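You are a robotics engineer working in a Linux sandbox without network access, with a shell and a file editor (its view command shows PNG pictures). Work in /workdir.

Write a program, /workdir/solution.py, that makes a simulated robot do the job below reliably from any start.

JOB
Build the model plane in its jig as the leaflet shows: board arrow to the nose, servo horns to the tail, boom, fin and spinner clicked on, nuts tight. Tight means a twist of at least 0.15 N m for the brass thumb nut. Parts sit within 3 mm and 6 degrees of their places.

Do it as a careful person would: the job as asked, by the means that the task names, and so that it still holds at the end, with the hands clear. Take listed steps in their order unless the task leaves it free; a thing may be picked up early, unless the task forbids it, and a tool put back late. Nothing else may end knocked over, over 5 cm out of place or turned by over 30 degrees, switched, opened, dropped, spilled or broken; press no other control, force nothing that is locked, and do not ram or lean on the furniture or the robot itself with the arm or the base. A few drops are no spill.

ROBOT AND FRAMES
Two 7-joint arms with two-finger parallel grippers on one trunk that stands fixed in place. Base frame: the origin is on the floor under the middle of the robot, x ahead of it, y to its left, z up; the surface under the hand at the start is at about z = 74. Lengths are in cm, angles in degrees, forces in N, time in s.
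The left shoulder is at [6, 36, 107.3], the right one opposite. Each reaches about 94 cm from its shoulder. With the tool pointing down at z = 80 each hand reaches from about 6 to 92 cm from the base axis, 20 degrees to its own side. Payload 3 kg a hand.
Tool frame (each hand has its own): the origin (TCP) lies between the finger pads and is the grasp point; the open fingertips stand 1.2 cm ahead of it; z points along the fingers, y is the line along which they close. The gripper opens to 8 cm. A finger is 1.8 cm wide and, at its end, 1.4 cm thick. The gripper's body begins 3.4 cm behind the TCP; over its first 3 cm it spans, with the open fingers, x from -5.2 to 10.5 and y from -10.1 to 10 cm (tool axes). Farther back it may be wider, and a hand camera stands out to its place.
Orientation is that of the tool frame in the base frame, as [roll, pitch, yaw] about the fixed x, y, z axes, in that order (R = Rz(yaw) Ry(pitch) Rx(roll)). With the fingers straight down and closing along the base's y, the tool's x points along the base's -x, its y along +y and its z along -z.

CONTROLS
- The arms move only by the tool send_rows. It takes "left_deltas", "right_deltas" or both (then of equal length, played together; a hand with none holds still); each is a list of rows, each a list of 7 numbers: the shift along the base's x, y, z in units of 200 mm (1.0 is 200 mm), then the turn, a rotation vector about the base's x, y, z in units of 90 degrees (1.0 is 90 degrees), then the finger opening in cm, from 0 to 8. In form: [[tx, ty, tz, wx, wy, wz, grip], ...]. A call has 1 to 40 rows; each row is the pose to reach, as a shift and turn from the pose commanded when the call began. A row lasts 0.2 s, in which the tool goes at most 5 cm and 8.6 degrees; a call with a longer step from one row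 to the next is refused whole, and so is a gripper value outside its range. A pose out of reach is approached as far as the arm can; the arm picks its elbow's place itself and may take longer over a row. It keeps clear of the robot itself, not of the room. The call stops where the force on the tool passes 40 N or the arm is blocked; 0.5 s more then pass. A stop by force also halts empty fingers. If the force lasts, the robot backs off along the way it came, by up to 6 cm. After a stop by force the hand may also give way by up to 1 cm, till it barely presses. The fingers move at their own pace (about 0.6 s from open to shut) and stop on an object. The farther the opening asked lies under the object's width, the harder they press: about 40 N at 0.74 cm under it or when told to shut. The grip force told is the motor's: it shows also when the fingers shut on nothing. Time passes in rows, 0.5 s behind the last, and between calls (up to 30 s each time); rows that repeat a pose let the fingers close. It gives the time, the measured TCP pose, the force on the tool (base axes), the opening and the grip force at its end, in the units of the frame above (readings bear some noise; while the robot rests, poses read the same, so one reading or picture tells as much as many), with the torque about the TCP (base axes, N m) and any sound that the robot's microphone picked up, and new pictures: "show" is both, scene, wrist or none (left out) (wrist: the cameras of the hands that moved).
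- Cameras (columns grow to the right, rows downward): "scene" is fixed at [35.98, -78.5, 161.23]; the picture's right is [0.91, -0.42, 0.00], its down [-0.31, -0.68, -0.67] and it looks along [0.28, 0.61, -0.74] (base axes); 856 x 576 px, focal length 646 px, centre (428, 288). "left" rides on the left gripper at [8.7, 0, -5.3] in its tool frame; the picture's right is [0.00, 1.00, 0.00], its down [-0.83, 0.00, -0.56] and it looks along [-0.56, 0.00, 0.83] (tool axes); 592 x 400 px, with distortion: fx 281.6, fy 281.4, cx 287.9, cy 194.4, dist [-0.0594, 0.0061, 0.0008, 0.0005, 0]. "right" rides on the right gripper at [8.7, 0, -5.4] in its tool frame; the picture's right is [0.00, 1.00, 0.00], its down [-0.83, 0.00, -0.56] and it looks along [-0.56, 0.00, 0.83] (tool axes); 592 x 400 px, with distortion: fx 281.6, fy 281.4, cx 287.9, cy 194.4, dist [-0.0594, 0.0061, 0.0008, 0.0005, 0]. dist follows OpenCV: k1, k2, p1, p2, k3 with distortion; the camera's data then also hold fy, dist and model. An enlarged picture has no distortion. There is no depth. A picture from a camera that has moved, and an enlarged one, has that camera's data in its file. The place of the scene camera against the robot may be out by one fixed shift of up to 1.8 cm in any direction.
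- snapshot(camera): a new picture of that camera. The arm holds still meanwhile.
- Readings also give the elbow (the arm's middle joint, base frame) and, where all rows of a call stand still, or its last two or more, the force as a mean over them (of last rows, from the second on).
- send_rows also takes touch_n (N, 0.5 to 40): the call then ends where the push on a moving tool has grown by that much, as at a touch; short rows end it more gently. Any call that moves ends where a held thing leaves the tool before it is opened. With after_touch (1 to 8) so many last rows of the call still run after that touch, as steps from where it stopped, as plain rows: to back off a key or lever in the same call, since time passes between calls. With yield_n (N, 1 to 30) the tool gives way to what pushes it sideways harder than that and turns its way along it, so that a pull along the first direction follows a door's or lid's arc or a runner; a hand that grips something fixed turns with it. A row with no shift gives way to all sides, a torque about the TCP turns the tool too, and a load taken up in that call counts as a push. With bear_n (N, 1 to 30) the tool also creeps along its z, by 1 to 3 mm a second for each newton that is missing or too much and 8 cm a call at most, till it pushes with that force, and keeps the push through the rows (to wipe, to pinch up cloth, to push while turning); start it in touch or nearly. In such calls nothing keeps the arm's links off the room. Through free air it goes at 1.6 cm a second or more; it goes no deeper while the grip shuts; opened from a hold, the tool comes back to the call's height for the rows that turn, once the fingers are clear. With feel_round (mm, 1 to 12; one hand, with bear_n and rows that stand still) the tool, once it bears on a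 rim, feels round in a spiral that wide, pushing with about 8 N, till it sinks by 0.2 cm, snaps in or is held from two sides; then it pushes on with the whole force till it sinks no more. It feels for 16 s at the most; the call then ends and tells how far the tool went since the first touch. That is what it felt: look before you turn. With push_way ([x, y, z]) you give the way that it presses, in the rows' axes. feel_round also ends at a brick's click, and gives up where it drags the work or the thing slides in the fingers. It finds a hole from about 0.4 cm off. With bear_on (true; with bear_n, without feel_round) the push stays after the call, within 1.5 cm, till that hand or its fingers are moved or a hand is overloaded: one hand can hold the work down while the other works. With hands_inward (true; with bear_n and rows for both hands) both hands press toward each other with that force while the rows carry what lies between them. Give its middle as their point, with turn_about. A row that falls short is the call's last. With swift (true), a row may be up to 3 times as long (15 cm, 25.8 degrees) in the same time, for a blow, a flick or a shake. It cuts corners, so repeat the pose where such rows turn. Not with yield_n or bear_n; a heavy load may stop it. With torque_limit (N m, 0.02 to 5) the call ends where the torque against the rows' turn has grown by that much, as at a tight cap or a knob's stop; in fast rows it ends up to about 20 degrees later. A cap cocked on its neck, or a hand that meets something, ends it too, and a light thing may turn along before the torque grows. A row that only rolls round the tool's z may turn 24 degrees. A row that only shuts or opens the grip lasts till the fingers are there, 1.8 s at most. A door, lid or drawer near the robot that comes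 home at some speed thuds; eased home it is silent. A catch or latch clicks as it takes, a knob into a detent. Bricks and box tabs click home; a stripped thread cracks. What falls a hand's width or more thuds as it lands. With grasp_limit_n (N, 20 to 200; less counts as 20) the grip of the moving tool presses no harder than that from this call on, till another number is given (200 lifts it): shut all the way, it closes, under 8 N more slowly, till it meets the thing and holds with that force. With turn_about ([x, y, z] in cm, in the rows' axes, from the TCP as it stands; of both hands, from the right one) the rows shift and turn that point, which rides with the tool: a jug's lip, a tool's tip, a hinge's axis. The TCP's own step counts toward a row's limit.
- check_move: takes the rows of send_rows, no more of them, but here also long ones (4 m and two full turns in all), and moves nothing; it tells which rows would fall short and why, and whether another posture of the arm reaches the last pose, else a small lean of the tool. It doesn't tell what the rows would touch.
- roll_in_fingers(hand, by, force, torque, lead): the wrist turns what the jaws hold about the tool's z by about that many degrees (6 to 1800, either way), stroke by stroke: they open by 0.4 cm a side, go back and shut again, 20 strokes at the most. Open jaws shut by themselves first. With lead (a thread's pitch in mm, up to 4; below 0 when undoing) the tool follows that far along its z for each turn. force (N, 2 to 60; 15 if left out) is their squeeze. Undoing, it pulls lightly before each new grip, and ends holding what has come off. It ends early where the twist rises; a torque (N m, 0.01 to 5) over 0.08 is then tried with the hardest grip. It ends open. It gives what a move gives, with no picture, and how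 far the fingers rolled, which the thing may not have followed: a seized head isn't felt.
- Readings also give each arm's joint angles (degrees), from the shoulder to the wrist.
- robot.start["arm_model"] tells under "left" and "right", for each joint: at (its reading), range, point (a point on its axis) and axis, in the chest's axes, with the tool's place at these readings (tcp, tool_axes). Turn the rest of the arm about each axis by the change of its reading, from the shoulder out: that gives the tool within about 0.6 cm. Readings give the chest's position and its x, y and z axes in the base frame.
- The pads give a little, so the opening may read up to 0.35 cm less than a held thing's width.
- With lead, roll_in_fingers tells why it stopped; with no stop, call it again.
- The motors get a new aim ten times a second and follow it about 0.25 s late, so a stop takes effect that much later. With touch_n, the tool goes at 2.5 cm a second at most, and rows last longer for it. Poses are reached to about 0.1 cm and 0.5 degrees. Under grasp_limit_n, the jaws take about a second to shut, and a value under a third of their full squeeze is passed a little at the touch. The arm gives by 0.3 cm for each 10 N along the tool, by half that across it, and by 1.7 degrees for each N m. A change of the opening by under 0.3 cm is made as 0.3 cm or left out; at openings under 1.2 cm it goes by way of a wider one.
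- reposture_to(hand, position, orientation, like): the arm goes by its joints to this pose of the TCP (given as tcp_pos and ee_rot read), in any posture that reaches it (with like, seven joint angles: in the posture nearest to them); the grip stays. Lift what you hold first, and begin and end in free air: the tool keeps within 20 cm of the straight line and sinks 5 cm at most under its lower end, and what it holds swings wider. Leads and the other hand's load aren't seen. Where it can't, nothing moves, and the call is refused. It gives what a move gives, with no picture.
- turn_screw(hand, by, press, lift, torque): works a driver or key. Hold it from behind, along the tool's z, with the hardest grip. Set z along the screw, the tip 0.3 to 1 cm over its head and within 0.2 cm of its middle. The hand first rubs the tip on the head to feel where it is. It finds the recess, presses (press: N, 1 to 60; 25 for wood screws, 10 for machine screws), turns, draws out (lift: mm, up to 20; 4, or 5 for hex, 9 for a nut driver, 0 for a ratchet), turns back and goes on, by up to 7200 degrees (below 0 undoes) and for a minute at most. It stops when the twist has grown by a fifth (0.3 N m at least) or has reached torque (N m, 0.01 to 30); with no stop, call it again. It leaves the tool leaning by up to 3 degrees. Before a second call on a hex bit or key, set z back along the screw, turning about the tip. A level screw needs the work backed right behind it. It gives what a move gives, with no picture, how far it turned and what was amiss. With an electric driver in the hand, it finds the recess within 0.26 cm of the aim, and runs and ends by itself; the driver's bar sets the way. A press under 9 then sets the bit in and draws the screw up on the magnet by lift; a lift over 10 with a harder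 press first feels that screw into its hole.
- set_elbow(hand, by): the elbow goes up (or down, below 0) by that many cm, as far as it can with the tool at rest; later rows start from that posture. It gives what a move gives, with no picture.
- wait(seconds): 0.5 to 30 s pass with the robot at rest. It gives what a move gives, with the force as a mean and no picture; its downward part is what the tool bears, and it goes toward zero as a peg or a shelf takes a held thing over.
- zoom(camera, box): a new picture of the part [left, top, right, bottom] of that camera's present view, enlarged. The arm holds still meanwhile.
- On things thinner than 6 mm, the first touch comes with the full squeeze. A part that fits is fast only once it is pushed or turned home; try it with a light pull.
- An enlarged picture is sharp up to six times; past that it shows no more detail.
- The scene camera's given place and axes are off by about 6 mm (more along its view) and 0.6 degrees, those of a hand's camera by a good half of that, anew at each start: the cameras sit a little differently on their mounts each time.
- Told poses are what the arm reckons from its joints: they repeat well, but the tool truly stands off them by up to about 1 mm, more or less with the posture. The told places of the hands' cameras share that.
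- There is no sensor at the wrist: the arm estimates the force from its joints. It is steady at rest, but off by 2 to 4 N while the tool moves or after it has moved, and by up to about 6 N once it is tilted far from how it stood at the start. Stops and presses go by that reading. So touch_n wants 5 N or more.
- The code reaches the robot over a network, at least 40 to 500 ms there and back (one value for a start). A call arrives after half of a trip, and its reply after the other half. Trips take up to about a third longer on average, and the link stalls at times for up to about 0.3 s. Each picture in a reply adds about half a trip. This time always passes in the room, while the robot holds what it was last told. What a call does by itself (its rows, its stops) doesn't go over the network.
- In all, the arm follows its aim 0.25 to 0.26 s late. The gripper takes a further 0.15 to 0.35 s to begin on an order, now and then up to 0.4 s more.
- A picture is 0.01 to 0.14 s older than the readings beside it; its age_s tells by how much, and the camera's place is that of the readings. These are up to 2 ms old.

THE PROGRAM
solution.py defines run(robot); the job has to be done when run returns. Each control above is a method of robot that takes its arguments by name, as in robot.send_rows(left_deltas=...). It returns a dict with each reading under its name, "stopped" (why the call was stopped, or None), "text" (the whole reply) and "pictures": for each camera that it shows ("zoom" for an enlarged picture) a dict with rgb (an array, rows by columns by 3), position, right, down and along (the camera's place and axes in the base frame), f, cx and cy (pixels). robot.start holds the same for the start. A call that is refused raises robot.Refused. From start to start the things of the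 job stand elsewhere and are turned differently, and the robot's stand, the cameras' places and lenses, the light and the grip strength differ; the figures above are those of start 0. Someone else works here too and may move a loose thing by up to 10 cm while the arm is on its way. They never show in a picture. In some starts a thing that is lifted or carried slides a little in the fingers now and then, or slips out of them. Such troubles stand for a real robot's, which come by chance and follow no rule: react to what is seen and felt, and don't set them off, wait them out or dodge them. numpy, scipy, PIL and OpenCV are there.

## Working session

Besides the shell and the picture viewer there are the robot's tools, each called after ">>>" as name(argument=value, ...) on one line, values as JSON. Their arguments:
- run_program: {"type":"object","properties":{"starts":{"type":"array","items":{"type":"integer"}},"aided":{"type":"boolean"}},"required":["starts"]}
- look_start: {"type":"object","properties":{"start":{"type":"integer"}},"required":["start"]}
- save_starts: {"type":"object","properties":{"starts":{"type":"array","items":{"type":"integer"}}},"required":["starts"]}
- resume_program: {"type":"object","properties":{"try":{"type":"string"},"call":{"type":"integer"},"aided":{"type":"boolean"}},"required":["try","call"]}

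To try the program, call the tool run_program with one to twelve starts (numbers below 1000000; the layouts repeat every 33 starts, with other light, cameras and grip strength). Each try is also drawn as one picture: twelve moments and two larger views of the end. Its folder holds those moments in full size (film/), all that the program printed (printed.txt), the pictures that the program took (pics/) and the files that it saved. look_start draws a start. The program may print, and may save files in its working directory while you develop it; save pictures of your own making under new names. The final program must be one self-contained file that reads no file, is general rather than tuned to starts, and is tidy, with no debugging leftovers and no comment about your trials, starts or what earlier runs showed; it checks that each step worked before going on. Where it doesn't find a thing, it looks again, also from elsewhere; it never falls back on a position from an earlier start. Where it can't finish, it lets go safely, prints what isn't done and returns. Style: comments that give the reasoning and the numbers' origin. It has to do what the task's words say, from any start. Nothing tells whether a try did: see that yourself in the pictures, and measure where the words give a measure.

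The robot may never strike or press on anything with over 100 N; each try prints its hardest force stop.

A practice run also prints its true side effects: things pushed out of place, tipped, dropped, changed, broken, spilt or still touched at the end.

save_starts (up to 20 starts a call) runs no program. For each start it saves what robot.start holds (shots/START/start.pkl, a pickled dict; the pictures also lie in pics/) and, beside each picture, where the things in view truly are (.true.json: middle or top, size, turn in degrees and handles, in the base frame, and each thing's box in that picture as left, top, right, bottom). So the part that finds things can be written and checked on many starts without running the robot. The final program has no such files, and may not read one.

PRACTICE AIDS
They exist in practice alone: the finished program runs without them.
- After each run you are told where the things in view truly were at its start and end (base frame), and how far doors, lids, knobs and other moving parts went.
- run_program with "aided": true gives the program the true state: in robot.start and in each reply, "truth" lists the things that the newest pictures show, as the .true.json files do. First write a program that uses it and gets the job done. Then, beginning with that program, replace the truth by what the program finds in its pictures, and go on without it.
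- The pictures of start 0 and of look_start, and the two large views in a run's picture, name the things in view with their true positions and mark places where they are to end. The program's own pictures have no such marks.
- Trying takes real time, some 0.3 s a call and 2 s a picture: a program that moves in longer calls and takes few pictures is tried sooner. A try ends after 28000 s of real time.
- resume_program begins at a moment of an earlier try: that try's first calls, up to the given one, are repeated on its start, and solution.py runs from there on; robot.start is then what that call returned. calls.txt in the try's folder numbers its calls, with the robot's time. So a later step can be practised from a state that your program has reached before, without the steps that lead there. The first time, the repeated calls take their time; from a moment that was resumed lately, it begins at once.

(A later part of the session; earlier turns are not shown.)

>>> run_program(starts=[269,212,23,24,25,26,27,28,29,30,31,32])

```text
start 269: the program ran to its end; ended at 1616 s after 751 calls; force stops 0; side effects: none; picture: runs/051_start269/film.png
truly, at the start (base frame, cm): yellow battery middle [48.4, 21.5, 75.1], turned -3.0 degrees; purple receiver middle [51.0, 47.9, 74.9], turned -169.0 degrees; tail servo middle [64.4, 33.9, 75.8], turned -175.0 degrees; tail servo middle [48.4, 29.3, 75.8], turned 122.0 degrees; blue spacer middle [65.4, 40.8, 74.6], turned 103.0 degrees; blue spacer middle [47.9, -8.8, 74.6], turned -28.0 degrees; blue spacer middle [59.2, 36.7, 74.6], turned -22.0 degrees; blue spacer middle [78.9, 13.9, 74.6], turned -146.0 degrees; controller board middle [65.8, -32.4, 74.5], turned 19.0 degrees; cardboard tailplane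 middle [59.3, 23.5, 74.6], turned 8.0 degrees; green-tipped wing middle [48.3, -18.6, 75.5], turned -115.0 degrees; red-tipped wing middle [78.1, -24.8, 75.5], turned 175.0 degrees; wing bridge middle [92.1, 35.1, 74.4], turned 37.0 degrees; red motor middle [84.5, -10.9, 76.7], turned -61.0 degrees; small propeller middle [79.6, 5.2, 74.5], turned -155.0 degrees; tail boom middle [77.5, 25.3, 75.0], turned -43.0 degrees
truly, at the end (base frame, cm): yellow battery middle [67.0, -12.6, 82.0], turned -90.0 degrees; purple receiver middle [67.0, 6.9, 81.8], turned 90.0 degrees; tail servo middle [68.7, 2.6, 82.7], turned -90.0 degrees; tail servo middle [65.3, 2.6, 82.7], turned -90.0 degrees; blue spacer middle [68.7, -5.2, 81.5], turned 158.0 degrees; controller board middle [66.9, -3.5, 82.7], turned -90.0 degrees; green-tipped wing middle [55.2, -4.5, 82.9], turned -90.0 degrees; red-tipped wing middle [78.8, -4.6, 82.9], turned -90.0 degrees; wing bridge middle [67.0, -7.5, 84.8], turned 90.0 degrees; red motor middle [66.9, -19.3, 82.8], turned 90.0 degrees; small propeller middle [66.9, -20.4, 82.7], turned 173.0 degrees; tail boom middle [67.0, 18.6, 83.3], turned -90.0 degrees; brass thumb nut middle [72.5, -7.5, 85.8], turned -176.0 degrees; brass thumb nut middle [61.5, -7.5, 85.8], turned 30.0 degrees; white spinner middle [66.9, -22.4, 82.8], turned 0.0 degrees
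motor: it has slipped out of the fingers
boom: it isn't where it was
The plane is built.

start 212: the program ran to its end; ended at 1374 s after 727 calls; force stops 0; side effects: none; picture: runs/051_start212/film.png
truly, at the start (base frame, cm): yellow battery middle [30.7, 20.8, 75.1], turned -92.0 degrees; purple receiver middle [48.2, 21.9, 74.9], turned -58.0 degrees; tail servo middle [58.7, 44.2, 75.8], turned -160.0 degrees; tail servo middle [56.4, 26.9, 75.8], turned 36.0 degrees; blue spacer middle [73.0, 46.9, 74.6], turned -82.0 degrees; blue spacer middle [38.1, 18.0, 74.6], turned -8.0 degrees; blue spacer middle [44.6, 46.8, 74.6], turned -166.0 degrees; blue spacer middle [50.7, 27.6, 74.6], turned 170.0 degrees; controller board middle [58.4, -46.0, 74.5], turned 98.0 degrees; cardboard tailplane middle [57.1, 37.2, 74.6], turned 96.0 degrees; green-tipped wing middle [33.9, -1.1, 75.5], turned -145.0 degrees; red-tipped wing middle [63.8, -27.2, 75.5], turned -59.0 degrees; wing bridge middle [79.8, 23.1, 74.4], turned -142.0 degrees; red motor middle [82.1, -2.0, 76.7], turned -133.0 degrees; small propeller middle [87.2, 39.0, 74.5], turned 105.0 degrees; tail boom middle [70.4, 14.1, 75.0], turned 96.0 degrees
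truly, at the end (base frame, cm): yellow battery middle [62.0, -7.7, 82.0], turned -90.0 degrees; purple receiver middle [62.0, 11.9, 81.8], turned -90.0 degrees; tail servo middle [63.7, 7.6, 82.7], turned -90.0 degrees; tail servo middle [60.3, 7.6, 82.7], turned -90.0 degrees; blue spacer middle [63.8, -0.3, 81.5], turned 3.0 degrees; controller board middle [62.0, 1.5, 82.7], turned -90.0 degrees; cardboard tailplane middle [62.0, 30.4, 83.4], turned -90.0 degrees; green-tipped wing middle [50.3, 0.5, 82.9], turned -90.0 degrees; red-tipped wing middle [73.9, 0.4, 82.9], turned -90.0 degrees; wing bridge middle [62.1, -2.4, 84.8], turned 90.0 degrees; red motor middle [62.1, -14.2, 82.8], turned 0.0 degrees; small propeller middle [62.1, -15.4, 82.7], turned 162.0 degrees; tail boom middle [62.0, 23.6, 83.3], turned -90.0 degrees; cardboard fin middle [62.0, 30.7, 88.0], turned -89.0 degrees; brass thumb nut middle [67.5, -2.5, 85.8], turned 155.0 degrees; brass thumb nut middle [56.5, -2.5, 85.8], turned -100.0 degrees
The plane is built.

start 23: the program ran to its end; ended at 1421 s after 672 calls; force stops 0; side effects: none; picture: runs/051_start23/film.png
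truly, at the start (base frame, cm): yellow battery middle [78.6, 32.2, 75.1], turned -174.0 degrees; purple receiver middle [77.5, 7.1, 74.9], turned -64.0 degrees; tail servo middle [75.5, 14.3, 75.8], turned 124.0 degrees; tail servo middle [43.3, 10.0, 75.8], turned -47.0 degrees; blue spacer middle [46.4, -8.9, 74.6], turned -90.0 degrees; blue spacer middle [52.3, 9.8, 74.6], turned -1.0 degrees; blue spacer middle [49.6, -3.9, 74.6], turned -111.0 degrees; blue spacer middle [55.8, -20.1, 74.6], turned -108.0 degrees; controller board middle [73.0, -22.4, 74.5], turned 108.0 degrees; cardboard tailplane middle [57.9, 38.6, 74.6], turned 84.0 degrees; green-tipped wing middle [55.7, -42.9, 75.5], turned -6.0 degrees; red-tipped wing middle [73.0, -60.0, 75.5], turned 73.0 degrees; wing bridge middle [87.0, 18.0, 74.4], turned -137.0 degrees; red motor middle [40.6, -26.6, 76.7], turned -77.0 degrees; small propeller middle [56.2, 27.9, 74.5], turned 145.0 degrees; tail boom middle [67.9, 8.5, 75.0], turned 92.0 degrees
truly, at the end (base frame, cm): yellow battery middle [61.9, -22.7, 82.0], turned 90.0 degrees; purple receiver middle [62.0, -3.1, 81.8], turned -90.0 degrees; tail servo middle [60.3, -7.4, 82.7], turned -90.0 degrees; tail servo middle [63.7, -7.4, 82.7], turned -90.0 degrees; controller board middle [62.0, -13.5, 82.7], turned -90.0 degrees; cardboard tailplane middle [62.1, 15.3, 83.4], turned -90.0 degrees; green-tipped wing middle [50.2, -14.5, 82.9], turned -91.0 degrees; red-tipped wing middle [73.8, -14.6, 82.9], turned -90.0 degrees; wing bridge middle [62.1, -17.5, 84.8], turned -90.0 degrees; red motor middle [61.9, -29.3, 82.8], turned -91.0 degrees; small propeller middle [61.9, -30.4, 82.7], turned -5.0 degrees; tail boom middle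 [62.1, 8.6, 83.3], turned -90.0 degrees; brass thumb nut middle [56.5, -17.5, 85.8], turned -164.0 degrees; brass thumb nut middle [67.5, -17.5, 85.8], turned 158.0 degrees; white spinner middle [61.8, -32.4, 82.8], turned 180.0 degrees
The plane is built.

start 24: the program ran to its end; ended at 1310 s after 644 calls; force stops 0; side effects: none; picture: runs/051_start24/film.png
truly, at the start (base frame, cm): yellow battery middle [67.7, 47.1, 75.1], turned -100.0 degrees; purple receiver middle [65.0, 56.0, 74.9], turned 83.0 degrees; tail servo middle [29.7, 20.5, 75.8], turned -75.0 degrees; tail servo middle [61.5, 45.2, 75.8], turned -52.0 degrees; blue spacer middle [48.8, 21.0, 74.6], turned -124.0 degrees; blue spacer middle [54.6, 20.8, 74.6], turned -72.0 degrees; blue spacer middle [41.7, 44.8, 74.6], turned 81.0 degrees; blue spacer middle [55.4, 41.0, 74.6], turned -109.0 degrees; controller board middle [57.9, -30.3, 74.5], turned 77.0 degrees; cardboard tailplane middle [36.8, 29.9, 74.6], turned -108.0 degrees; green-tipped wing middle [40.6, -16.2, 75.5], turned -151.0 degrees; red-tipped wing middle [75.0, -14.1, 75.5], turned 82.0 degrees; wing bridge middle [78.0, 23.9, 74.4], turned -14.0 degrees; red motor middle [54.8, -40.8, 76.7], turned -45.0 degrees; small propeller middle [76.5, 44.1, 74.5], turned -107.0 degrees; tail boom middle [69.4, 24.1, 75.9], turned -93.0 degrees
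truly, at the end (base frame, cm): yellow battery middle [62.0, -7.7, 82.0], turned 90.0 degrees; purple receiver middle [62.0, 12.0, 81.8], turned -90.0 degrees; tail servo middle [63.7, 7.6, 82.7], turned -90.0 degrees; tail servo middle [60.4, 7.6, 82.7], turned -90.0 degrees; blue spacer middle [63.8, -0.3, 81.5], turned 27.0 degrees; blue spacer middle [60.2, -0.3, 81.5], turned -170.0 degrees; controller board middle [62.0, 1.5, 82.7], turned -90.0 degrees; cardboard tailplane middle [62.2, 30.3, 83.4], turned -90.0 degrees; green-tipped wing middle [50.2, 0.5, 82.9], turned -91.0 degrees; red-tipped wing middle [73.8, 0.4, 82.9], turned -90.0 degrees; wing bridge middle [62.0, -2.4, 84.8], turned 90.0 degrees; red motor middle [61.9, -14.2, 82.8], turned -1.0 degrees; small propeller middle [61.9, -15.4, 82.7], turned -168.0 degrees; tail boom middle [62.1, 23.6, 83.3], turned -90.0 degrees; cardboard fin middle [62.2, 30.7, 88.0], turned -91.0 degrees; brass thumb nut middle [56.5, -2.5, 85.8], turned -8.0 degrees
spinner: it isn't where it was
The plane is built.

start 25: the program ran to its end; ended at 1459 s after 781 calls; force stops 0; side effects: none; picture: runs/051_start25/film.png
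truly, at the start (base frame, cm): yellow battery middle [88.0, 24.9, 75.1], turned 133.0 degrees; purple receiver middle [63.4, 59.8, 74.9], turned -30.0 degrees; tail servo middle [64.5, 53.6, 75.8], turned -101.0 degrees; tail servo middle [51.7, 18.3, 75.8], turned -21.0 degrees; blue spacer middle [71.1, 44.7, 74.6], turned 128.0 degrees; blue spacer middle [47.7, 11.9, 74.6], turned -114.0 degrees; blue spacer middle [53.4, 35.2, 74.6], turned -78.0 degrees; blue spacer middle [46.9, -11.5, 74.6], turned 29.0 degrees; controller board middle [64.3, -31.0, 74.5], turned 75.0 degrees; cardboard tailplane middle [36.0, 35.8, 74.6], turned 16.0 degrees; green-tipped wing middle [41.1, -19.8, 75.5], turned -83.0 degrees; red-tipped wing middle [80.1, -38.9, 75.5], turned -122.0 degrees; wing bridge middle [76.3, 9.2, 74.4], turned 147.0 degrees; red motor middle [50.6, -3.7, 76.7], turned -113.0 degrees; small propeller middle [76.3, 52.1, 74.5], turned -18.0 degrees; tail boom middle [75.3, 35.5, 75.0], turned 25.0 degrees
truly, at the end (base frame, cm): yellow battery middle [62.1, -7.7, 82.0], turned 90.0 degrees; purple receiver middle [62.1, 11.9, 81.8], turned 90.0 degrees; tail servo middle [63.8, 7.6, 82.7], turned -90.0 degrees; tail servo middle [60.4, 7.6, 82.7], turned -90.0 degrees; blue spacer middle [63.8, -0.3, 81.5], turned -153.0 degrees; controller board middle [62.1, 1.5, 82.7], turned -91.0 degrees; cardboard tailplane middle [62.1, 30.3, 83.4], turned -90.0 degrees; green-tipped wing middle [50.2, 0.5, 82.9], turned -90.0 degrees; red-tipped wing middle [73.8, 0.5, 82.9], turned -90.0 degrees; wing bridge middle [62.1, -2.5, 84.8], turned 90.0 degrees; red motor middle [62.0, -14.2, 82.8], turned 90.0 degrees; small propeller middle [62.0, -15.4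, 82.7], turned 5.0 degrees; tail boom middle [62.0, 23.6, 83.3], turned -90.0 degrees; cardboard fin middle [62.0, 30.7, 88.0], turned -89.0 degrees; brass thumb nut middle [56.5, -2.5, 85.8], turned 30.0 degrees; brass thumb nut middle [67.5, -2.5, 85.8], turned -28.0 degrees
The plane is built.

start 26: the program ran to its end; ended at 1434 s after 696 calls; force stops 0; side effects: none; picture: runs/051_start26/film.png
truly, at the start (base frame, cm): yellow battery middle [72.7, 25.0, 75.1], turned -55.0 degrees; purple receiver middle [68.4, 33.4, 74.9], turned -99.0 degrees; tail servo middle [53.9, 25.1, 75.8], turned -150.0 degrees; tail servo middle [33.9, 18.8, 75.8], turned 149.0 degrees; blue spacer middle [79.8, 3.4, 74.6], turned -19.0 degrees; blue spacer middle [79.9, 24.2, 74.6], turned -116.0 degrees; blue spacer middle [84.3, -4.6, 74.6], turned -151.0 degrees; blue spacer middle [44.8, 0.9, 74.6], turned 96.0 degrees; controller board middle [73.4, -35.4, 74.5], turned 3.0 degrees; cardboard tailplane middle [87.5, 35.1, 74.6], turned 147.0 degrees; green-tipped wing middle [42.0, -47.7, 75.5], turned -52.0 degrees; red-tipped wing middle [74.2, -22.1, 75.5], turned -30.0 degrees; wing bridge middle [70.2, 9.7, 74.4], turned -162.0 degrees; red motor middle [80.5, -35.7, 76.7], turned 168.0 degrees; small propeller middle [71.1, 46.8, 74.5], turned 123.0 degrees; tail boom middle [37.7, 3.9, 75.0], turned 98.0 degrees
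truly, at the end (base frame, cm): yellow battery middle [61.9, -12.7, 82.0], turned -90.0 degrees; purple receiver middle [62.1, 7.0, 81.8], turned -90.0 degrees; tail servo middle [60.4, 2.6, 82.7], turned -91.0 degrees; tail servo middle [63.7, 2.6, 82.7], turned -90.0 degrees; blue spacer middle [63.8, -5.3, 81.5], turned -114.0 degrees; controller board middle [62.0, -3.5, 82.7], turned -91.0 degrees; cardboard tailplane middle [62.1, 25.3, 83.4], turned -90.0 degrees; green-tipped wing middle [50.2, -4.5, 82.9], turned -91.0 degrees; red-tipped wing middle [73.8, -4.6, 82.9], turned -90.0 degrees; wing bridge middle [62.0, -7.5, 84.8], turned -90.0 degrees; red motor middle [61.9, -19.3, 82.8], turned 0.0 degrees; small propeller middle [61.9, -20.5, 82.7], turned -11.0 degrees; tail boom middle [62.1, 18.6, 83.3], turned -90.0 degrees; cardboard fin middle [62.1, 25.7, 88.0], turned -90.0 degrees; brass thumb nut middle [56.5, -7.5, 85.8], turned -157.0 degrees; brass thumb nut middle [67.5, -7.5, 85.8], turned -73.0 degrees
spinner: it has moved a little
The plane is built.

start 27: the program ran to its end; ended at 1496 s after 677 calls; force stops 0; side effects: none; picture: runs/051_start27/film.png
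truly, at the start (base frame, cm): yellow battery middle [64.3, 20.8, 75.1], turned -22.0 degrees; purple receiver middle [52.8, 26.5, 74.9], turned -178.0 degrees; tail servo middle [37.9, 26.0, 75.8], turned -156.0 degrees; tail servo middle [73.1, 43.4, 75.8], turned 143.0 degrees; blue spacer middle [63.6, 28.9, 74.6], turned 173.0 degrees; blue spacer middle [78.5, -17.0, 74.6], turned -147.0 degrees; blue spacer middle [59.3, 25.8, 74.6], turned -21.0 degrees; blue spacer middle [48.8, 4.8, 74.6], turned 170.0 degrees; controller board middle [71.6, -57.8, 74.5], turned 63.0 degrees; cardboard tailplane middle [40.2, 13.1, 74.6], turned -104.0 degrees; green-tipped wing middle [52.5, -39.8, 75.5], turned -85.0 degrees; red-tipped wing middle [72.8, -38.2, 75.5], turned -13.0 degrees; wing bridge middle [89.8, 22.8, 74.4], turned -173.0 degrees; red motor middle [51.0, -26.8, 76.7], turned 158.0 degrees; small propeller middle [78.4, 1.1, 74.5], turned 94.0 degrees; tail boom middle [76.5, 20.3, 75.0], turned -91.0 degrees
truly, at the end (base frame, cm): yellow battery middle [62.0, -22.7, 82.0], turned 90.0 degrees; purple receiver middle [62.0, -3.1, 81.8], turned 90.0 degrees; tail servo middle [60.3, -7.4, 82.7], turned -90.0 degrees; tail servo middle [63.7, -7.4, 82.7], turned -90.0 degrees; blue spacer middle [63.8, -15.3, 81.5], turned 94.0 degrees; blue spacer middle [63.8, -11.7, 81.5], turned -27.0 degrees; controller board middle [62.0, -13.5, 82.7], turned -90.0 degrees; cardboard tailplane middle [62.1, 15.4, 83.4], turned -90.0 degrees; green-tipped wing middle [50.2, -14.5, 82.9], turned -90.0 degrees; red-tipped wing middle [73.9, -14.6, 82.9], turned -90.0 degrees; wing bridge middle [62.1, -17.5, 84.8], turned 90.0 degrees; red motor middle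 [62.1, -29.3, 82.8], turned 0.0 degrees; small propeller middle [62.1, -30.4, 82.7], turned 30.0 degrees; tail boom middle [62.0, 8.6, 83.3], turned -90.0 degrees; cardboard fin middle [62.0, 15.7, 88.0], turned -90.0 degrees; brass thumb nut middle [67.5, -17.5, 85.8], turned -140.0 degrees
receiver: it isn't where it was
The plane is built.

start 28: the program ran to its end; ended at 308 s after 159 calls; force stops 0; side effects: none; picture: runs/051_start28/film.png
truly, at the start (base frame, cm): yellow battery middle [83.8, 35.8, 75.1], turned -175.0 degrees; purple receiver middle [58.8, 54.1, 74.9], turned 116.0 degrees; tail servo middle [66.7, 42.9, 75.8], turned 111.0 degrees; tail servo middle [50.3, 19.3, 75.8], turned 151.0 degrees; blue spacer middle [49.8, 37.2, 74.6], turned -156.0 degrees; blue spacer middle [79.0, 2.1, 74.6], turned -152.0 degrees; blue spacer middle [52.7, 13.7, 74.6], turned -125.0 degrees; blue spacer middle [51.6, -1.3, 74.6], turned -175.0 degrees; controller board middle [79.9, -27.9, 74.5], turned 63.0 degrees; cardboard tailplane middle [61.1, 34.4, 74.6], turned -101.0 degrees; green-tipped wing middle [45.5, -23.0, 75.5], turned 14.0 degrees; red-tipped wing middle [61.7, -27.3, 75.5], turned -87.0 degrees; wing bridge middle [86.3, 4.3, 74.4], turned 160.0 degrees; red motor middle [43.5, -8.5, 76.7], turned -45.0 degrees; small propeller middle [83.7, 46.8, 74.5], turned -82.0 degrees; tail boom middle [79.8, 22.6, 75.9], turned -89.0 degrees
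truly, at the end (base frame, cm): yellow battery middle [67.0, -12.7, 82.0], turned 90.0 degrees; purple receiver middle [67.0, 6.9, 81.8], turned -90.0 degrees; tail servo middle [68.8, 2.6, 82.7], turned -90.0 degrees; tail servo middle [65.3, 2.6, 82.7], turned -90.0 degrees; blue spacer middle [49.8, 37.2, 74.6], turned -156.0 degrees; blue spacer middle [66.6, -0.9, 81.5], turned -40.0 degrees; blue spacer middle [52.7, 13.7, 74.6], turned -125.0 degrees; blue spacer middle [51.6, -1.3, 74.6], turned -175.0 degrees; controller board middle [79.9, -27.9, 74.5], turned 63.0 degrees; cardboard tailplane middle [61.1, 34.4, 74.6], turned -101.0 degrees; green-tipped wing middle [45.5, -23.0, 75.5], turned 14.0 degrees; red-tipped wing middle [61.7, -27.3, 75.5], turned -87.0 degrees; wing bridge middle [86.3, 4.3, 74.4], turned 160.0 degrees; red motor middle [43.5, -8.5, 76.7], turned -45.0 degrees; small propeller middle [83.7, 46.8, 74.5], turned -82.0 degrees; tail boom middle [79.8, 22.6, 75.9], turned -89.0 degrees
spacer: it has slipped out of the fingers
The job can't be finished: the spacer lies where no hand can take it.
Not mounted: spacer, spacer, spacer, spacer, board, boom, tailplane, fin, red-tipped wing, green-tipped wing, bridge, thumb nut, thumb nut, motor, propeller, spinner.

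start 29: the program ran to its end; ended at 1330 s after 660 calls; force stops 0; side effects: none; picture: runs/051_start29/film.png
truly, at the start (base frame, cm): yellow battery middle [58.6, 39.0, 75.1], turned -130.0 degrees; purple receiver middle [49.8, 26.5, 74.9], turned -134.0 degrees; tail servo middle [56.0, 31.1, 75.8], turned -133.0 degrees; tail servo middle [71.2, 34.3, 75.8], turned 132.0 degrees; blue spacer middle [45.5, 19.0, 74.6], turned -64.0 degrees; blue spacer middle [54.2, -4.5, 74.6], turned -163.0 degrees; blue spacer middle [41.0, 8.9, 74.6], turned -50.0 degrees; blue spacer middle [44.5, 6.8, 74.6], turned 127.0 degrees; controller board middle [55.1, -22.0, 74.5], turned 59.0 degrees; cardboard tailplane middle [45.8, 43.7, 74.6], turned -117.0 degrees; green-tipped wing middle [42.9, -16.9, 75.5], turned 170.0 degrees; red-tipped wing middle [73.8, -21.5, 75.5], turned 157.0 degrees; wing bridge middle [79.1, -4.9, 74.4], turned -38.0 degrees; red motor middle [31.3, 13.3, 76.7], turned -15.0 degrees; small propeller middle [84.4, 53.3, 74.5], turned -180.0 degrees; tail boom middle [82.8, 36.7, 75.0], turned -72.0 degrees
truly, at the end (base frame, cm): yellow battery middle [62.1, -7.7, 82.0], turned -90.0 degrees; purple receiver middle [62.0, 11.9, 81.8], turned 90.0 degrees; tail servo middle [63.7, 7.6, 82.7], turned -90.0 degrees; tail servo middle [60.3, 7.6, 82.7], turned -90.0 degrees; blue spacer middle [63.8, -0.3, 81.5], turned -108.0 degrees; blue spacer middle [60.2, -0.3, 81.5], turned 48.0 degrees; controller board middle [62.0, 1.5, 82.7], turned -90.0 degrees; cardboard tailplane middle [62.1, 30.3, 83.4], turned -90.0 degrees; green-tipped wing middle [50.3, 0.5, 82.9], turned -90.0 degrees; red-tipped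 wing middle [73.9, 0.4, 82.9], turned -90.0 degrees; wing bridge middle [62.1, -2.5, 84.8], turned 90.0 degrees; red motor middle [62.1, -14.2, 82.8], turned -90.0 degrees; small propeller middle [62.1, -15.4, 82.7], turned 17.0 degrees; tail boom middle [62.0, 23.6, 83.3], turned -90.0 degrees; cardboard fin middle [62.0, 30.7, 88.0], turned -89.0 degrees; brass thumb nut middle [67.5, -2.5, 85.8], turned 88.0 degrees
spacer: it isn't where it was
The plane is built.

start 30: the program ran to its end; ended at 1444 s after 657 calls; force stops 0; side effects: none; picture: runs/051_start30/film.png
truly, at the start (base frame, cm): yellow battery middle [44.8, 17.8, 75.1], turned 80.0 degrees; purple receiver middle [62.6, 33.6, 74.9], turned 105.0 degrees; tail servo middle [44.5, 2.8, 75.8], turned -105.0 degrees; tail servo middle [62.2, 44.9, 75.8], turned 55.0 degrees; blue spacer middle [46.9, -12.6, 74.6], turned 176.0 degrees; blue spacer middle [54.1, 19.9, 74.6], turned -105.0 degrees; blue spacer middle [40.9, 3.4, 74.6], turned 56.0 degrees; blue spacer middle [43.6, -16.4, 74.6], turned 156.0 degrees; controller board middle [48.2, -51.5, 74.5], turned -139.0 degrees; cardboard tailplane middle [47.0, 37.7, 74.6], turned 165.0 degrees; green-tipped wing middle [50.9, -33.0, 75.5], turned -88.0 degrees; red-tipped wing middle [76.4, -23.8, 75.5], turned 3.0 degrees; wing bridge middle [74.7, 6.1, 74.4], turned -129.0 degrees; red motor middle [36.2, -19.6, 76.7], turned 95.0 degrees; small propeller middle [86.9, 28.2, 74.5], turned 57.0 degrees; tail boom middle [72.7, 22.2, 75.9], turned -83.0 degrees
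truly, at the end (base frame, cm): yellow battery middle [62.1, -12.7, 82.0], turned 90.0 degrees; purple receiver middle [62.0, 6.9, 81.8], turned 90.0 degrees; tail servo middle [60.4, 2.6, 82.7], turned -90.0 degrees; tail servo middle [63.7, 2.6, 82.7], turned -90.0 degrees; blue spacer middle [60.2, -5.3, 81.5], turned -127.0 degrees; blue spacer middle [63.8, -5.3, 81.5], turned -9.0 degrees; controller board middle [62.0, -3.4, 82.7], turned -90.0 degrees; cardboard tailplane middle [62.1, 25.3, 83.4], turned -90.0 degrees; green-tipped wing middle [50.2, -4.6, 82.9], turned -90.0 degrees; red-tipped wing middle [73.8, -4.5, 82.9], turned -90.0 degrees; wing bridge middle [62.0, -7.4, 84.8], turned -90.0 degrees; red motor middle [62.1, -19.2, 82.8], turned -180.0 degrees; small propeller middle [62.1, -20.4, 82.7], turned 16.0 degrees; tail boom middle [62.1, 18.6, 83.3], turned -90.0 degrees; cardboard fin middle [62.1, 25.7, 88.0], turned -90.0 degrees; brass thumb nut middle [67.5, -7.5, 85.8], turned 141.0 degrees
The plane is built.

start 31: the program ran to its end; ended at 1843 s after 862 calls; force stops 0; side effects: none; picture: runs/051_start31/film.png
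truly, at the start (base frame, cm): yellow battery middle [68.3, 48.3, 75.1], turned -97.0 degrees; purple receiver middle [91.6, 33.7, 74.9], turned -10.0 degrees; tail servo middle [46.6, 22.3, 75.8], turned 51.0 degrees; tail servo middle [58.3, 17.7, 75.8], turned 153.0 degrees; blue spacer middle [52.3, 51.5, 74.6], turned 112.0 degrees; blue spacer middle [66.7, 36.7, 74.6], turned -76.0 degrees; blue spacer middle [81.8, 0.9, 74.6], turned 82.0 degrees; blue spacer middle [64.8, 29.1, 74.6], turned 94.0 degrees; controller board middle [75.2, -27.8, 74.5], turned -103.0 degrees; cardboard tailplane middle [48.1, 35.8, 74.6], turned -169.0 degrees; green-tipped wing middle [42.4, -12.2, 75.5], turned 157.0 degrees; red-tipped wing middle [78.7, -42.7, 75.5], turned 167.0 degrees; wing bridge middle [82.6, 11.8, 74.4], turned 177.0 degrees; red motor middle [51.0, 12.2, 76.7], turned 44.0 degrees; small propeller middle [80.0, 33.3, 74.5], turned 143.0 degrees; tail boom middle [76.2, 16.7, 75.9], turned -102.0 degrees
truly, at the end (base frame, cm): yellow battery middle [67.0, -12.7, 82.0], turned 90.0 degrees; purple receiver middle [67.0, 7.0, 81.8], turned -90.0 degrees; tail servo middle [68.8, 2.6, 82.7], turned -90.0 degrees; tail servo middle [65.3, 2.6, 82.7], turned -89.0 degrees; blue spacer middle [68.8, -5.3, 81.5], turned -140.0 degrees; controller board middle [67.0, -3.5, 82.7], turned -90.0 degrees; cardboard tailplane middle [67.2, 25.4, 83.4], turned -91.0 degrees; green-tipped wing middle [42.4, -12.2, 75.5], turned 157.0 degrees; red-tipped wing middle [78.7, -42.7, 75.5], turned 167.0 degrees; wing bridge middle [35.9, 4.2, 74.4], turned 40.0 degrees; red motor middle [51.0, 12.2, 76.7], turned 44.0 degrees; small propeller middle [40.5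, -39.7, 74.5], turned 100.0 degrees; tail boom middle [67.1, 18.6, 83.3], turned -91.0 degrees; cardboard fin middle [53.8, -19.6, 74.6], turned 60.0 degrees; brass thumb nut middle [30.2, -5.6, 74.6], turned 148.0 degrees; brass thumb nut middle [58.7, 18.0, 74.6], turned 117.0 degrees
fin: the right arm refused reposture_to: it found no way there; nothing moved
fin: the right arm refused reposture_to: it found no way there; nothing moved
fin: the right arm refused reposture_to: it found no way there; nothing moved
fin: the right arm refused reposture_to: it found no way there; nothing moved
The job can't be finished: the fin gave trouble time after time.
Not mounted: fin, red-tipped wing, green-tipped wing, bridge, thumb nut, thumb nut, motor, propeller, spinner.

start 32: the program ran to its end; ended at 1346 s after 658 calls; force stops 0; side effects: none; picture: runs/051_start32/film.png
truly, at the start (base frame, cm): yellow battery middle [82.2, 24.4, 75.1], turned 64.0 degrees; purple receiver middle [71.3, 25.1, 74.9], turned -62.0 degrees; tail servo middle [37.8, 6.8, 75.8], turned 124.0 degrees; tail servo middle [78.2, -4.4, 75.8], turned 67.0 degrees; blue spacer middle [57.6, 2.4, 74.6], turned -55.0 degrees; blue spacer middle [56.6, 19.4, 74.6], turned 59.0 degrees; blue spacer middle [51.1, -8.1, 74.6], turned -120.0 degrees; blue spacer middle [45.6, 12.5, 74.6], turned -141.0 degrees; controller board middle [70.2, -41.4, 74.5], turned 157.0 degrees; cardboard tailplane middle [65.4, 38.9, 74.6], turned -10.0 degrees; green-tipped wing middle [45.8, -55.4, 75.5], turned -3.0 degrees; red-tipped wing middle [92.0, -46.1, 75.5], turned -115.0 degrees; wing bridge middle [84.4, -4.3, 74.4], turned -13.0 degrees; red motor middle [54.7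, -3.1, 76.7], turned 176.0 degrees; small propeller middle [44.8, 33.3, 74.5], turned 139.0 degrees; tail boom middle [73.8, 4.7, 75.9], turned -89.0 degrees
truly, at the end (base frame, cm): yellow battery middle [67.0, -22.7, 82.0], turned -90.0 degrees; purple receiver middle [67.0, -3.0, 81.8], turned -90.0 degrees; tail servo middle [68.7, -7.5, 82.7], turned -90.0 degrees; tail servo middle [65.3, -7.4, 82.7], turned -90.0 degrees; controller board middle [67.0, -13.5, 82.7], turned -90.0 degrees; cardboard tailplane middle [67.2, 15.3, 83.4], turned -91.0 degrees; green-tipped wing middle [55.2, -14.4, 82.9], turned -91.0 degrees; red-tipped wing middle [78.8, -14.6, 82.9], turned -90.0 degrees; wing bridge middle [67.1, -17.5, 84.8], turned 90.0 degrees; red motor middle [66.9, -29.3, 82.8], turned -90.0 degrees; small propeller middle [66.9, -30.4, 82.7], turned -4.0 degrees; tail boom middle [67.1, 8.6, 83.3], turned -91.0 degrees; cardboard fin middle [67.2, 15.7, 88.0], turned -92.0 degrees; brass thumb nut middle [61.5, -17.5, 85.8], turned -157.0 degrees; brass thumb nut middle [72.5, -17.5, 85.8], turned -69.0 degrees; white spinner middle [66.9, -32.4, 82.8], turned -1.0 degrees
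The plane is built.
```

```bash
cd /workdir; ls runs/051_start31; cat runs/051_start31/printed.txt; wc -l runs/051_start31/calls.txt; sed -n 395,520p runs/051_start31/calls.txt | cut -c1-200
```

```text
calls.txt
film
film.png
pics
printed.txt
solution.py
fin: the right arm refused reposture_to: it found no way there; nothing moved
fin: the right arm refused reposture_to: it found no way there; nothing moved
fin: the right arm refused reposture_to: it found no way there; nothing moved
fin: the right arm refused reposture_to: it found no way there; nothing moved
The job can't be finished: the fin gave trouble time after time.
Not mounted: fin, red-tipped wing, green-tipped wing, bridge, thumb nut, thumb nut, motor, propeller, spinner.
849 runs/051_start31/calls.txt
395 703.7 s snapshot
396 705.1 s send_rows
397 707.3 s send_rows
398 707.4 s zoom
399 707.6 s snapshot
400 709.1 s send_rows
401 710.5 s send_rows
402 711.7 s reposture_to
403 718.5 s send_rows
404 720.0 s send_rows
405 721.9 s send_rows
406 723.3 s send_rows
407 728.8 s reposture_to
408 729.0 s snapshot
409 731.6 s reposture_to
410 731.7 s snapshot
411 740.1 s reposture_to
412 741.8 s send_rows
413 741.9 s zoom
414 742.0 s snapshot
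415 743.4 s send_rows
416 745.6 s send_rows
417 745.7 s zoom
418 745.9 s snapshot
419 747.4 s send_rows
420 748.8 s send_rows
421 750.1 s reposture_to
422 756.9 s send_rows
423 758.1 s send_rows
424 760.0 s send_rows
425 761.2 s send_rows
426 766.6 s reposture_to
427 766.8 s snapshot
428 769.4 s reposture_to
429 769.5 s snapshot
430 802.7 s reposture_to
431 804.3 s send_rows
432 804.4 s zoom
433 804.5 s snapshot
434 805.9 s send_rows
435 808.1 s send_rows
436 808.2 s zoom
437 808.4 s snapshot
438 810.3 s send_rows
439 811.7 s send_rows
440 812.8 s reposture_to
441 817.8 s reposture_to
442 818.9 s reposture_to
443 819.0 s zoom
444 819.2 s snapshot
445 820.6 s send_rows
446 822.1 s send_rows
447 823.3 s send_rows
448 825.1 s send_rows
449 855.9 s send_rows
450 859.7 s reposture_to
451 863.9 s reposture_to
452 865.1 s send_rows
453 865.2 s zoom
454 865.4 s snapshot
455 866.7 s send_rows
456 868.9 s send_rows
457 869.2 s zoom
458 869.4 s snapshot
459 870.9 s send_rows
460 872.0 s send_rows
461 873.3 s reposture_to
462 874.1 s send_rows
463 874.2 s zoom
464 874.4 s snapshot
465 875.9 s send_rows
466 877.4 s send_rows
467 878.6 s send_rows
468 880.5 s send_rows
469 911.3 s send_rows
470 912.2 s reposture_to
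471 913.2 s send_rows
472 913.3 s zoom
473 913.5 s snapshot
474 914.8 s send_rows
475 917.0 s send_rows
476 917.1 s zoom
477 917.3 s snapshot
478 919.2 s send_rows
479 920.5 s send_rows
480 921.3 s reposture_to
481 922.1 s send_rows
482 922.2 s zoom
483 922.4 s snapshot
484 923.6 s send_rows
485 925.0 s send_rows
486 926.2 s send_rows
487 928.1 s send_rows
488 958.9 s send_rows
489 959.9 s reposture_to
490 960.9 s send_rows
491 961.0 s zoom
492 961.1 s snapshot
493 962.7 s send_rows
494 964.9 s send_rows
495 965.0 s zoom
496 965.1 s snapshot
497 966.9 s send_rows
498 968.2 s send_rows
499 969.0 s reposture_to
500 969.9 s send_rows
501 970.0 s zoom
502 970.1 s snapshot
503 971.5 s send_rows
504 972.9 s send_rows
505 973.9 s send_rows
506 975.7 s send_rows
507 1006.5 s send_rows
508 1007.4 s reposture_to
509 1008.4 s send_rows
510 1008.5 s zoom
511 1008.7 s snapshot
512 1010.0 s send_rows
513 1012.2 s send_rows
514 1012.4 s zoom
515 1012.5 s snapshot
516 1014.3 s send_rows
517 1015.5 s send_rows
518 1016.4 s reposture_to
519 1017.2 s send_rows
520 1017.3 s zoom
```

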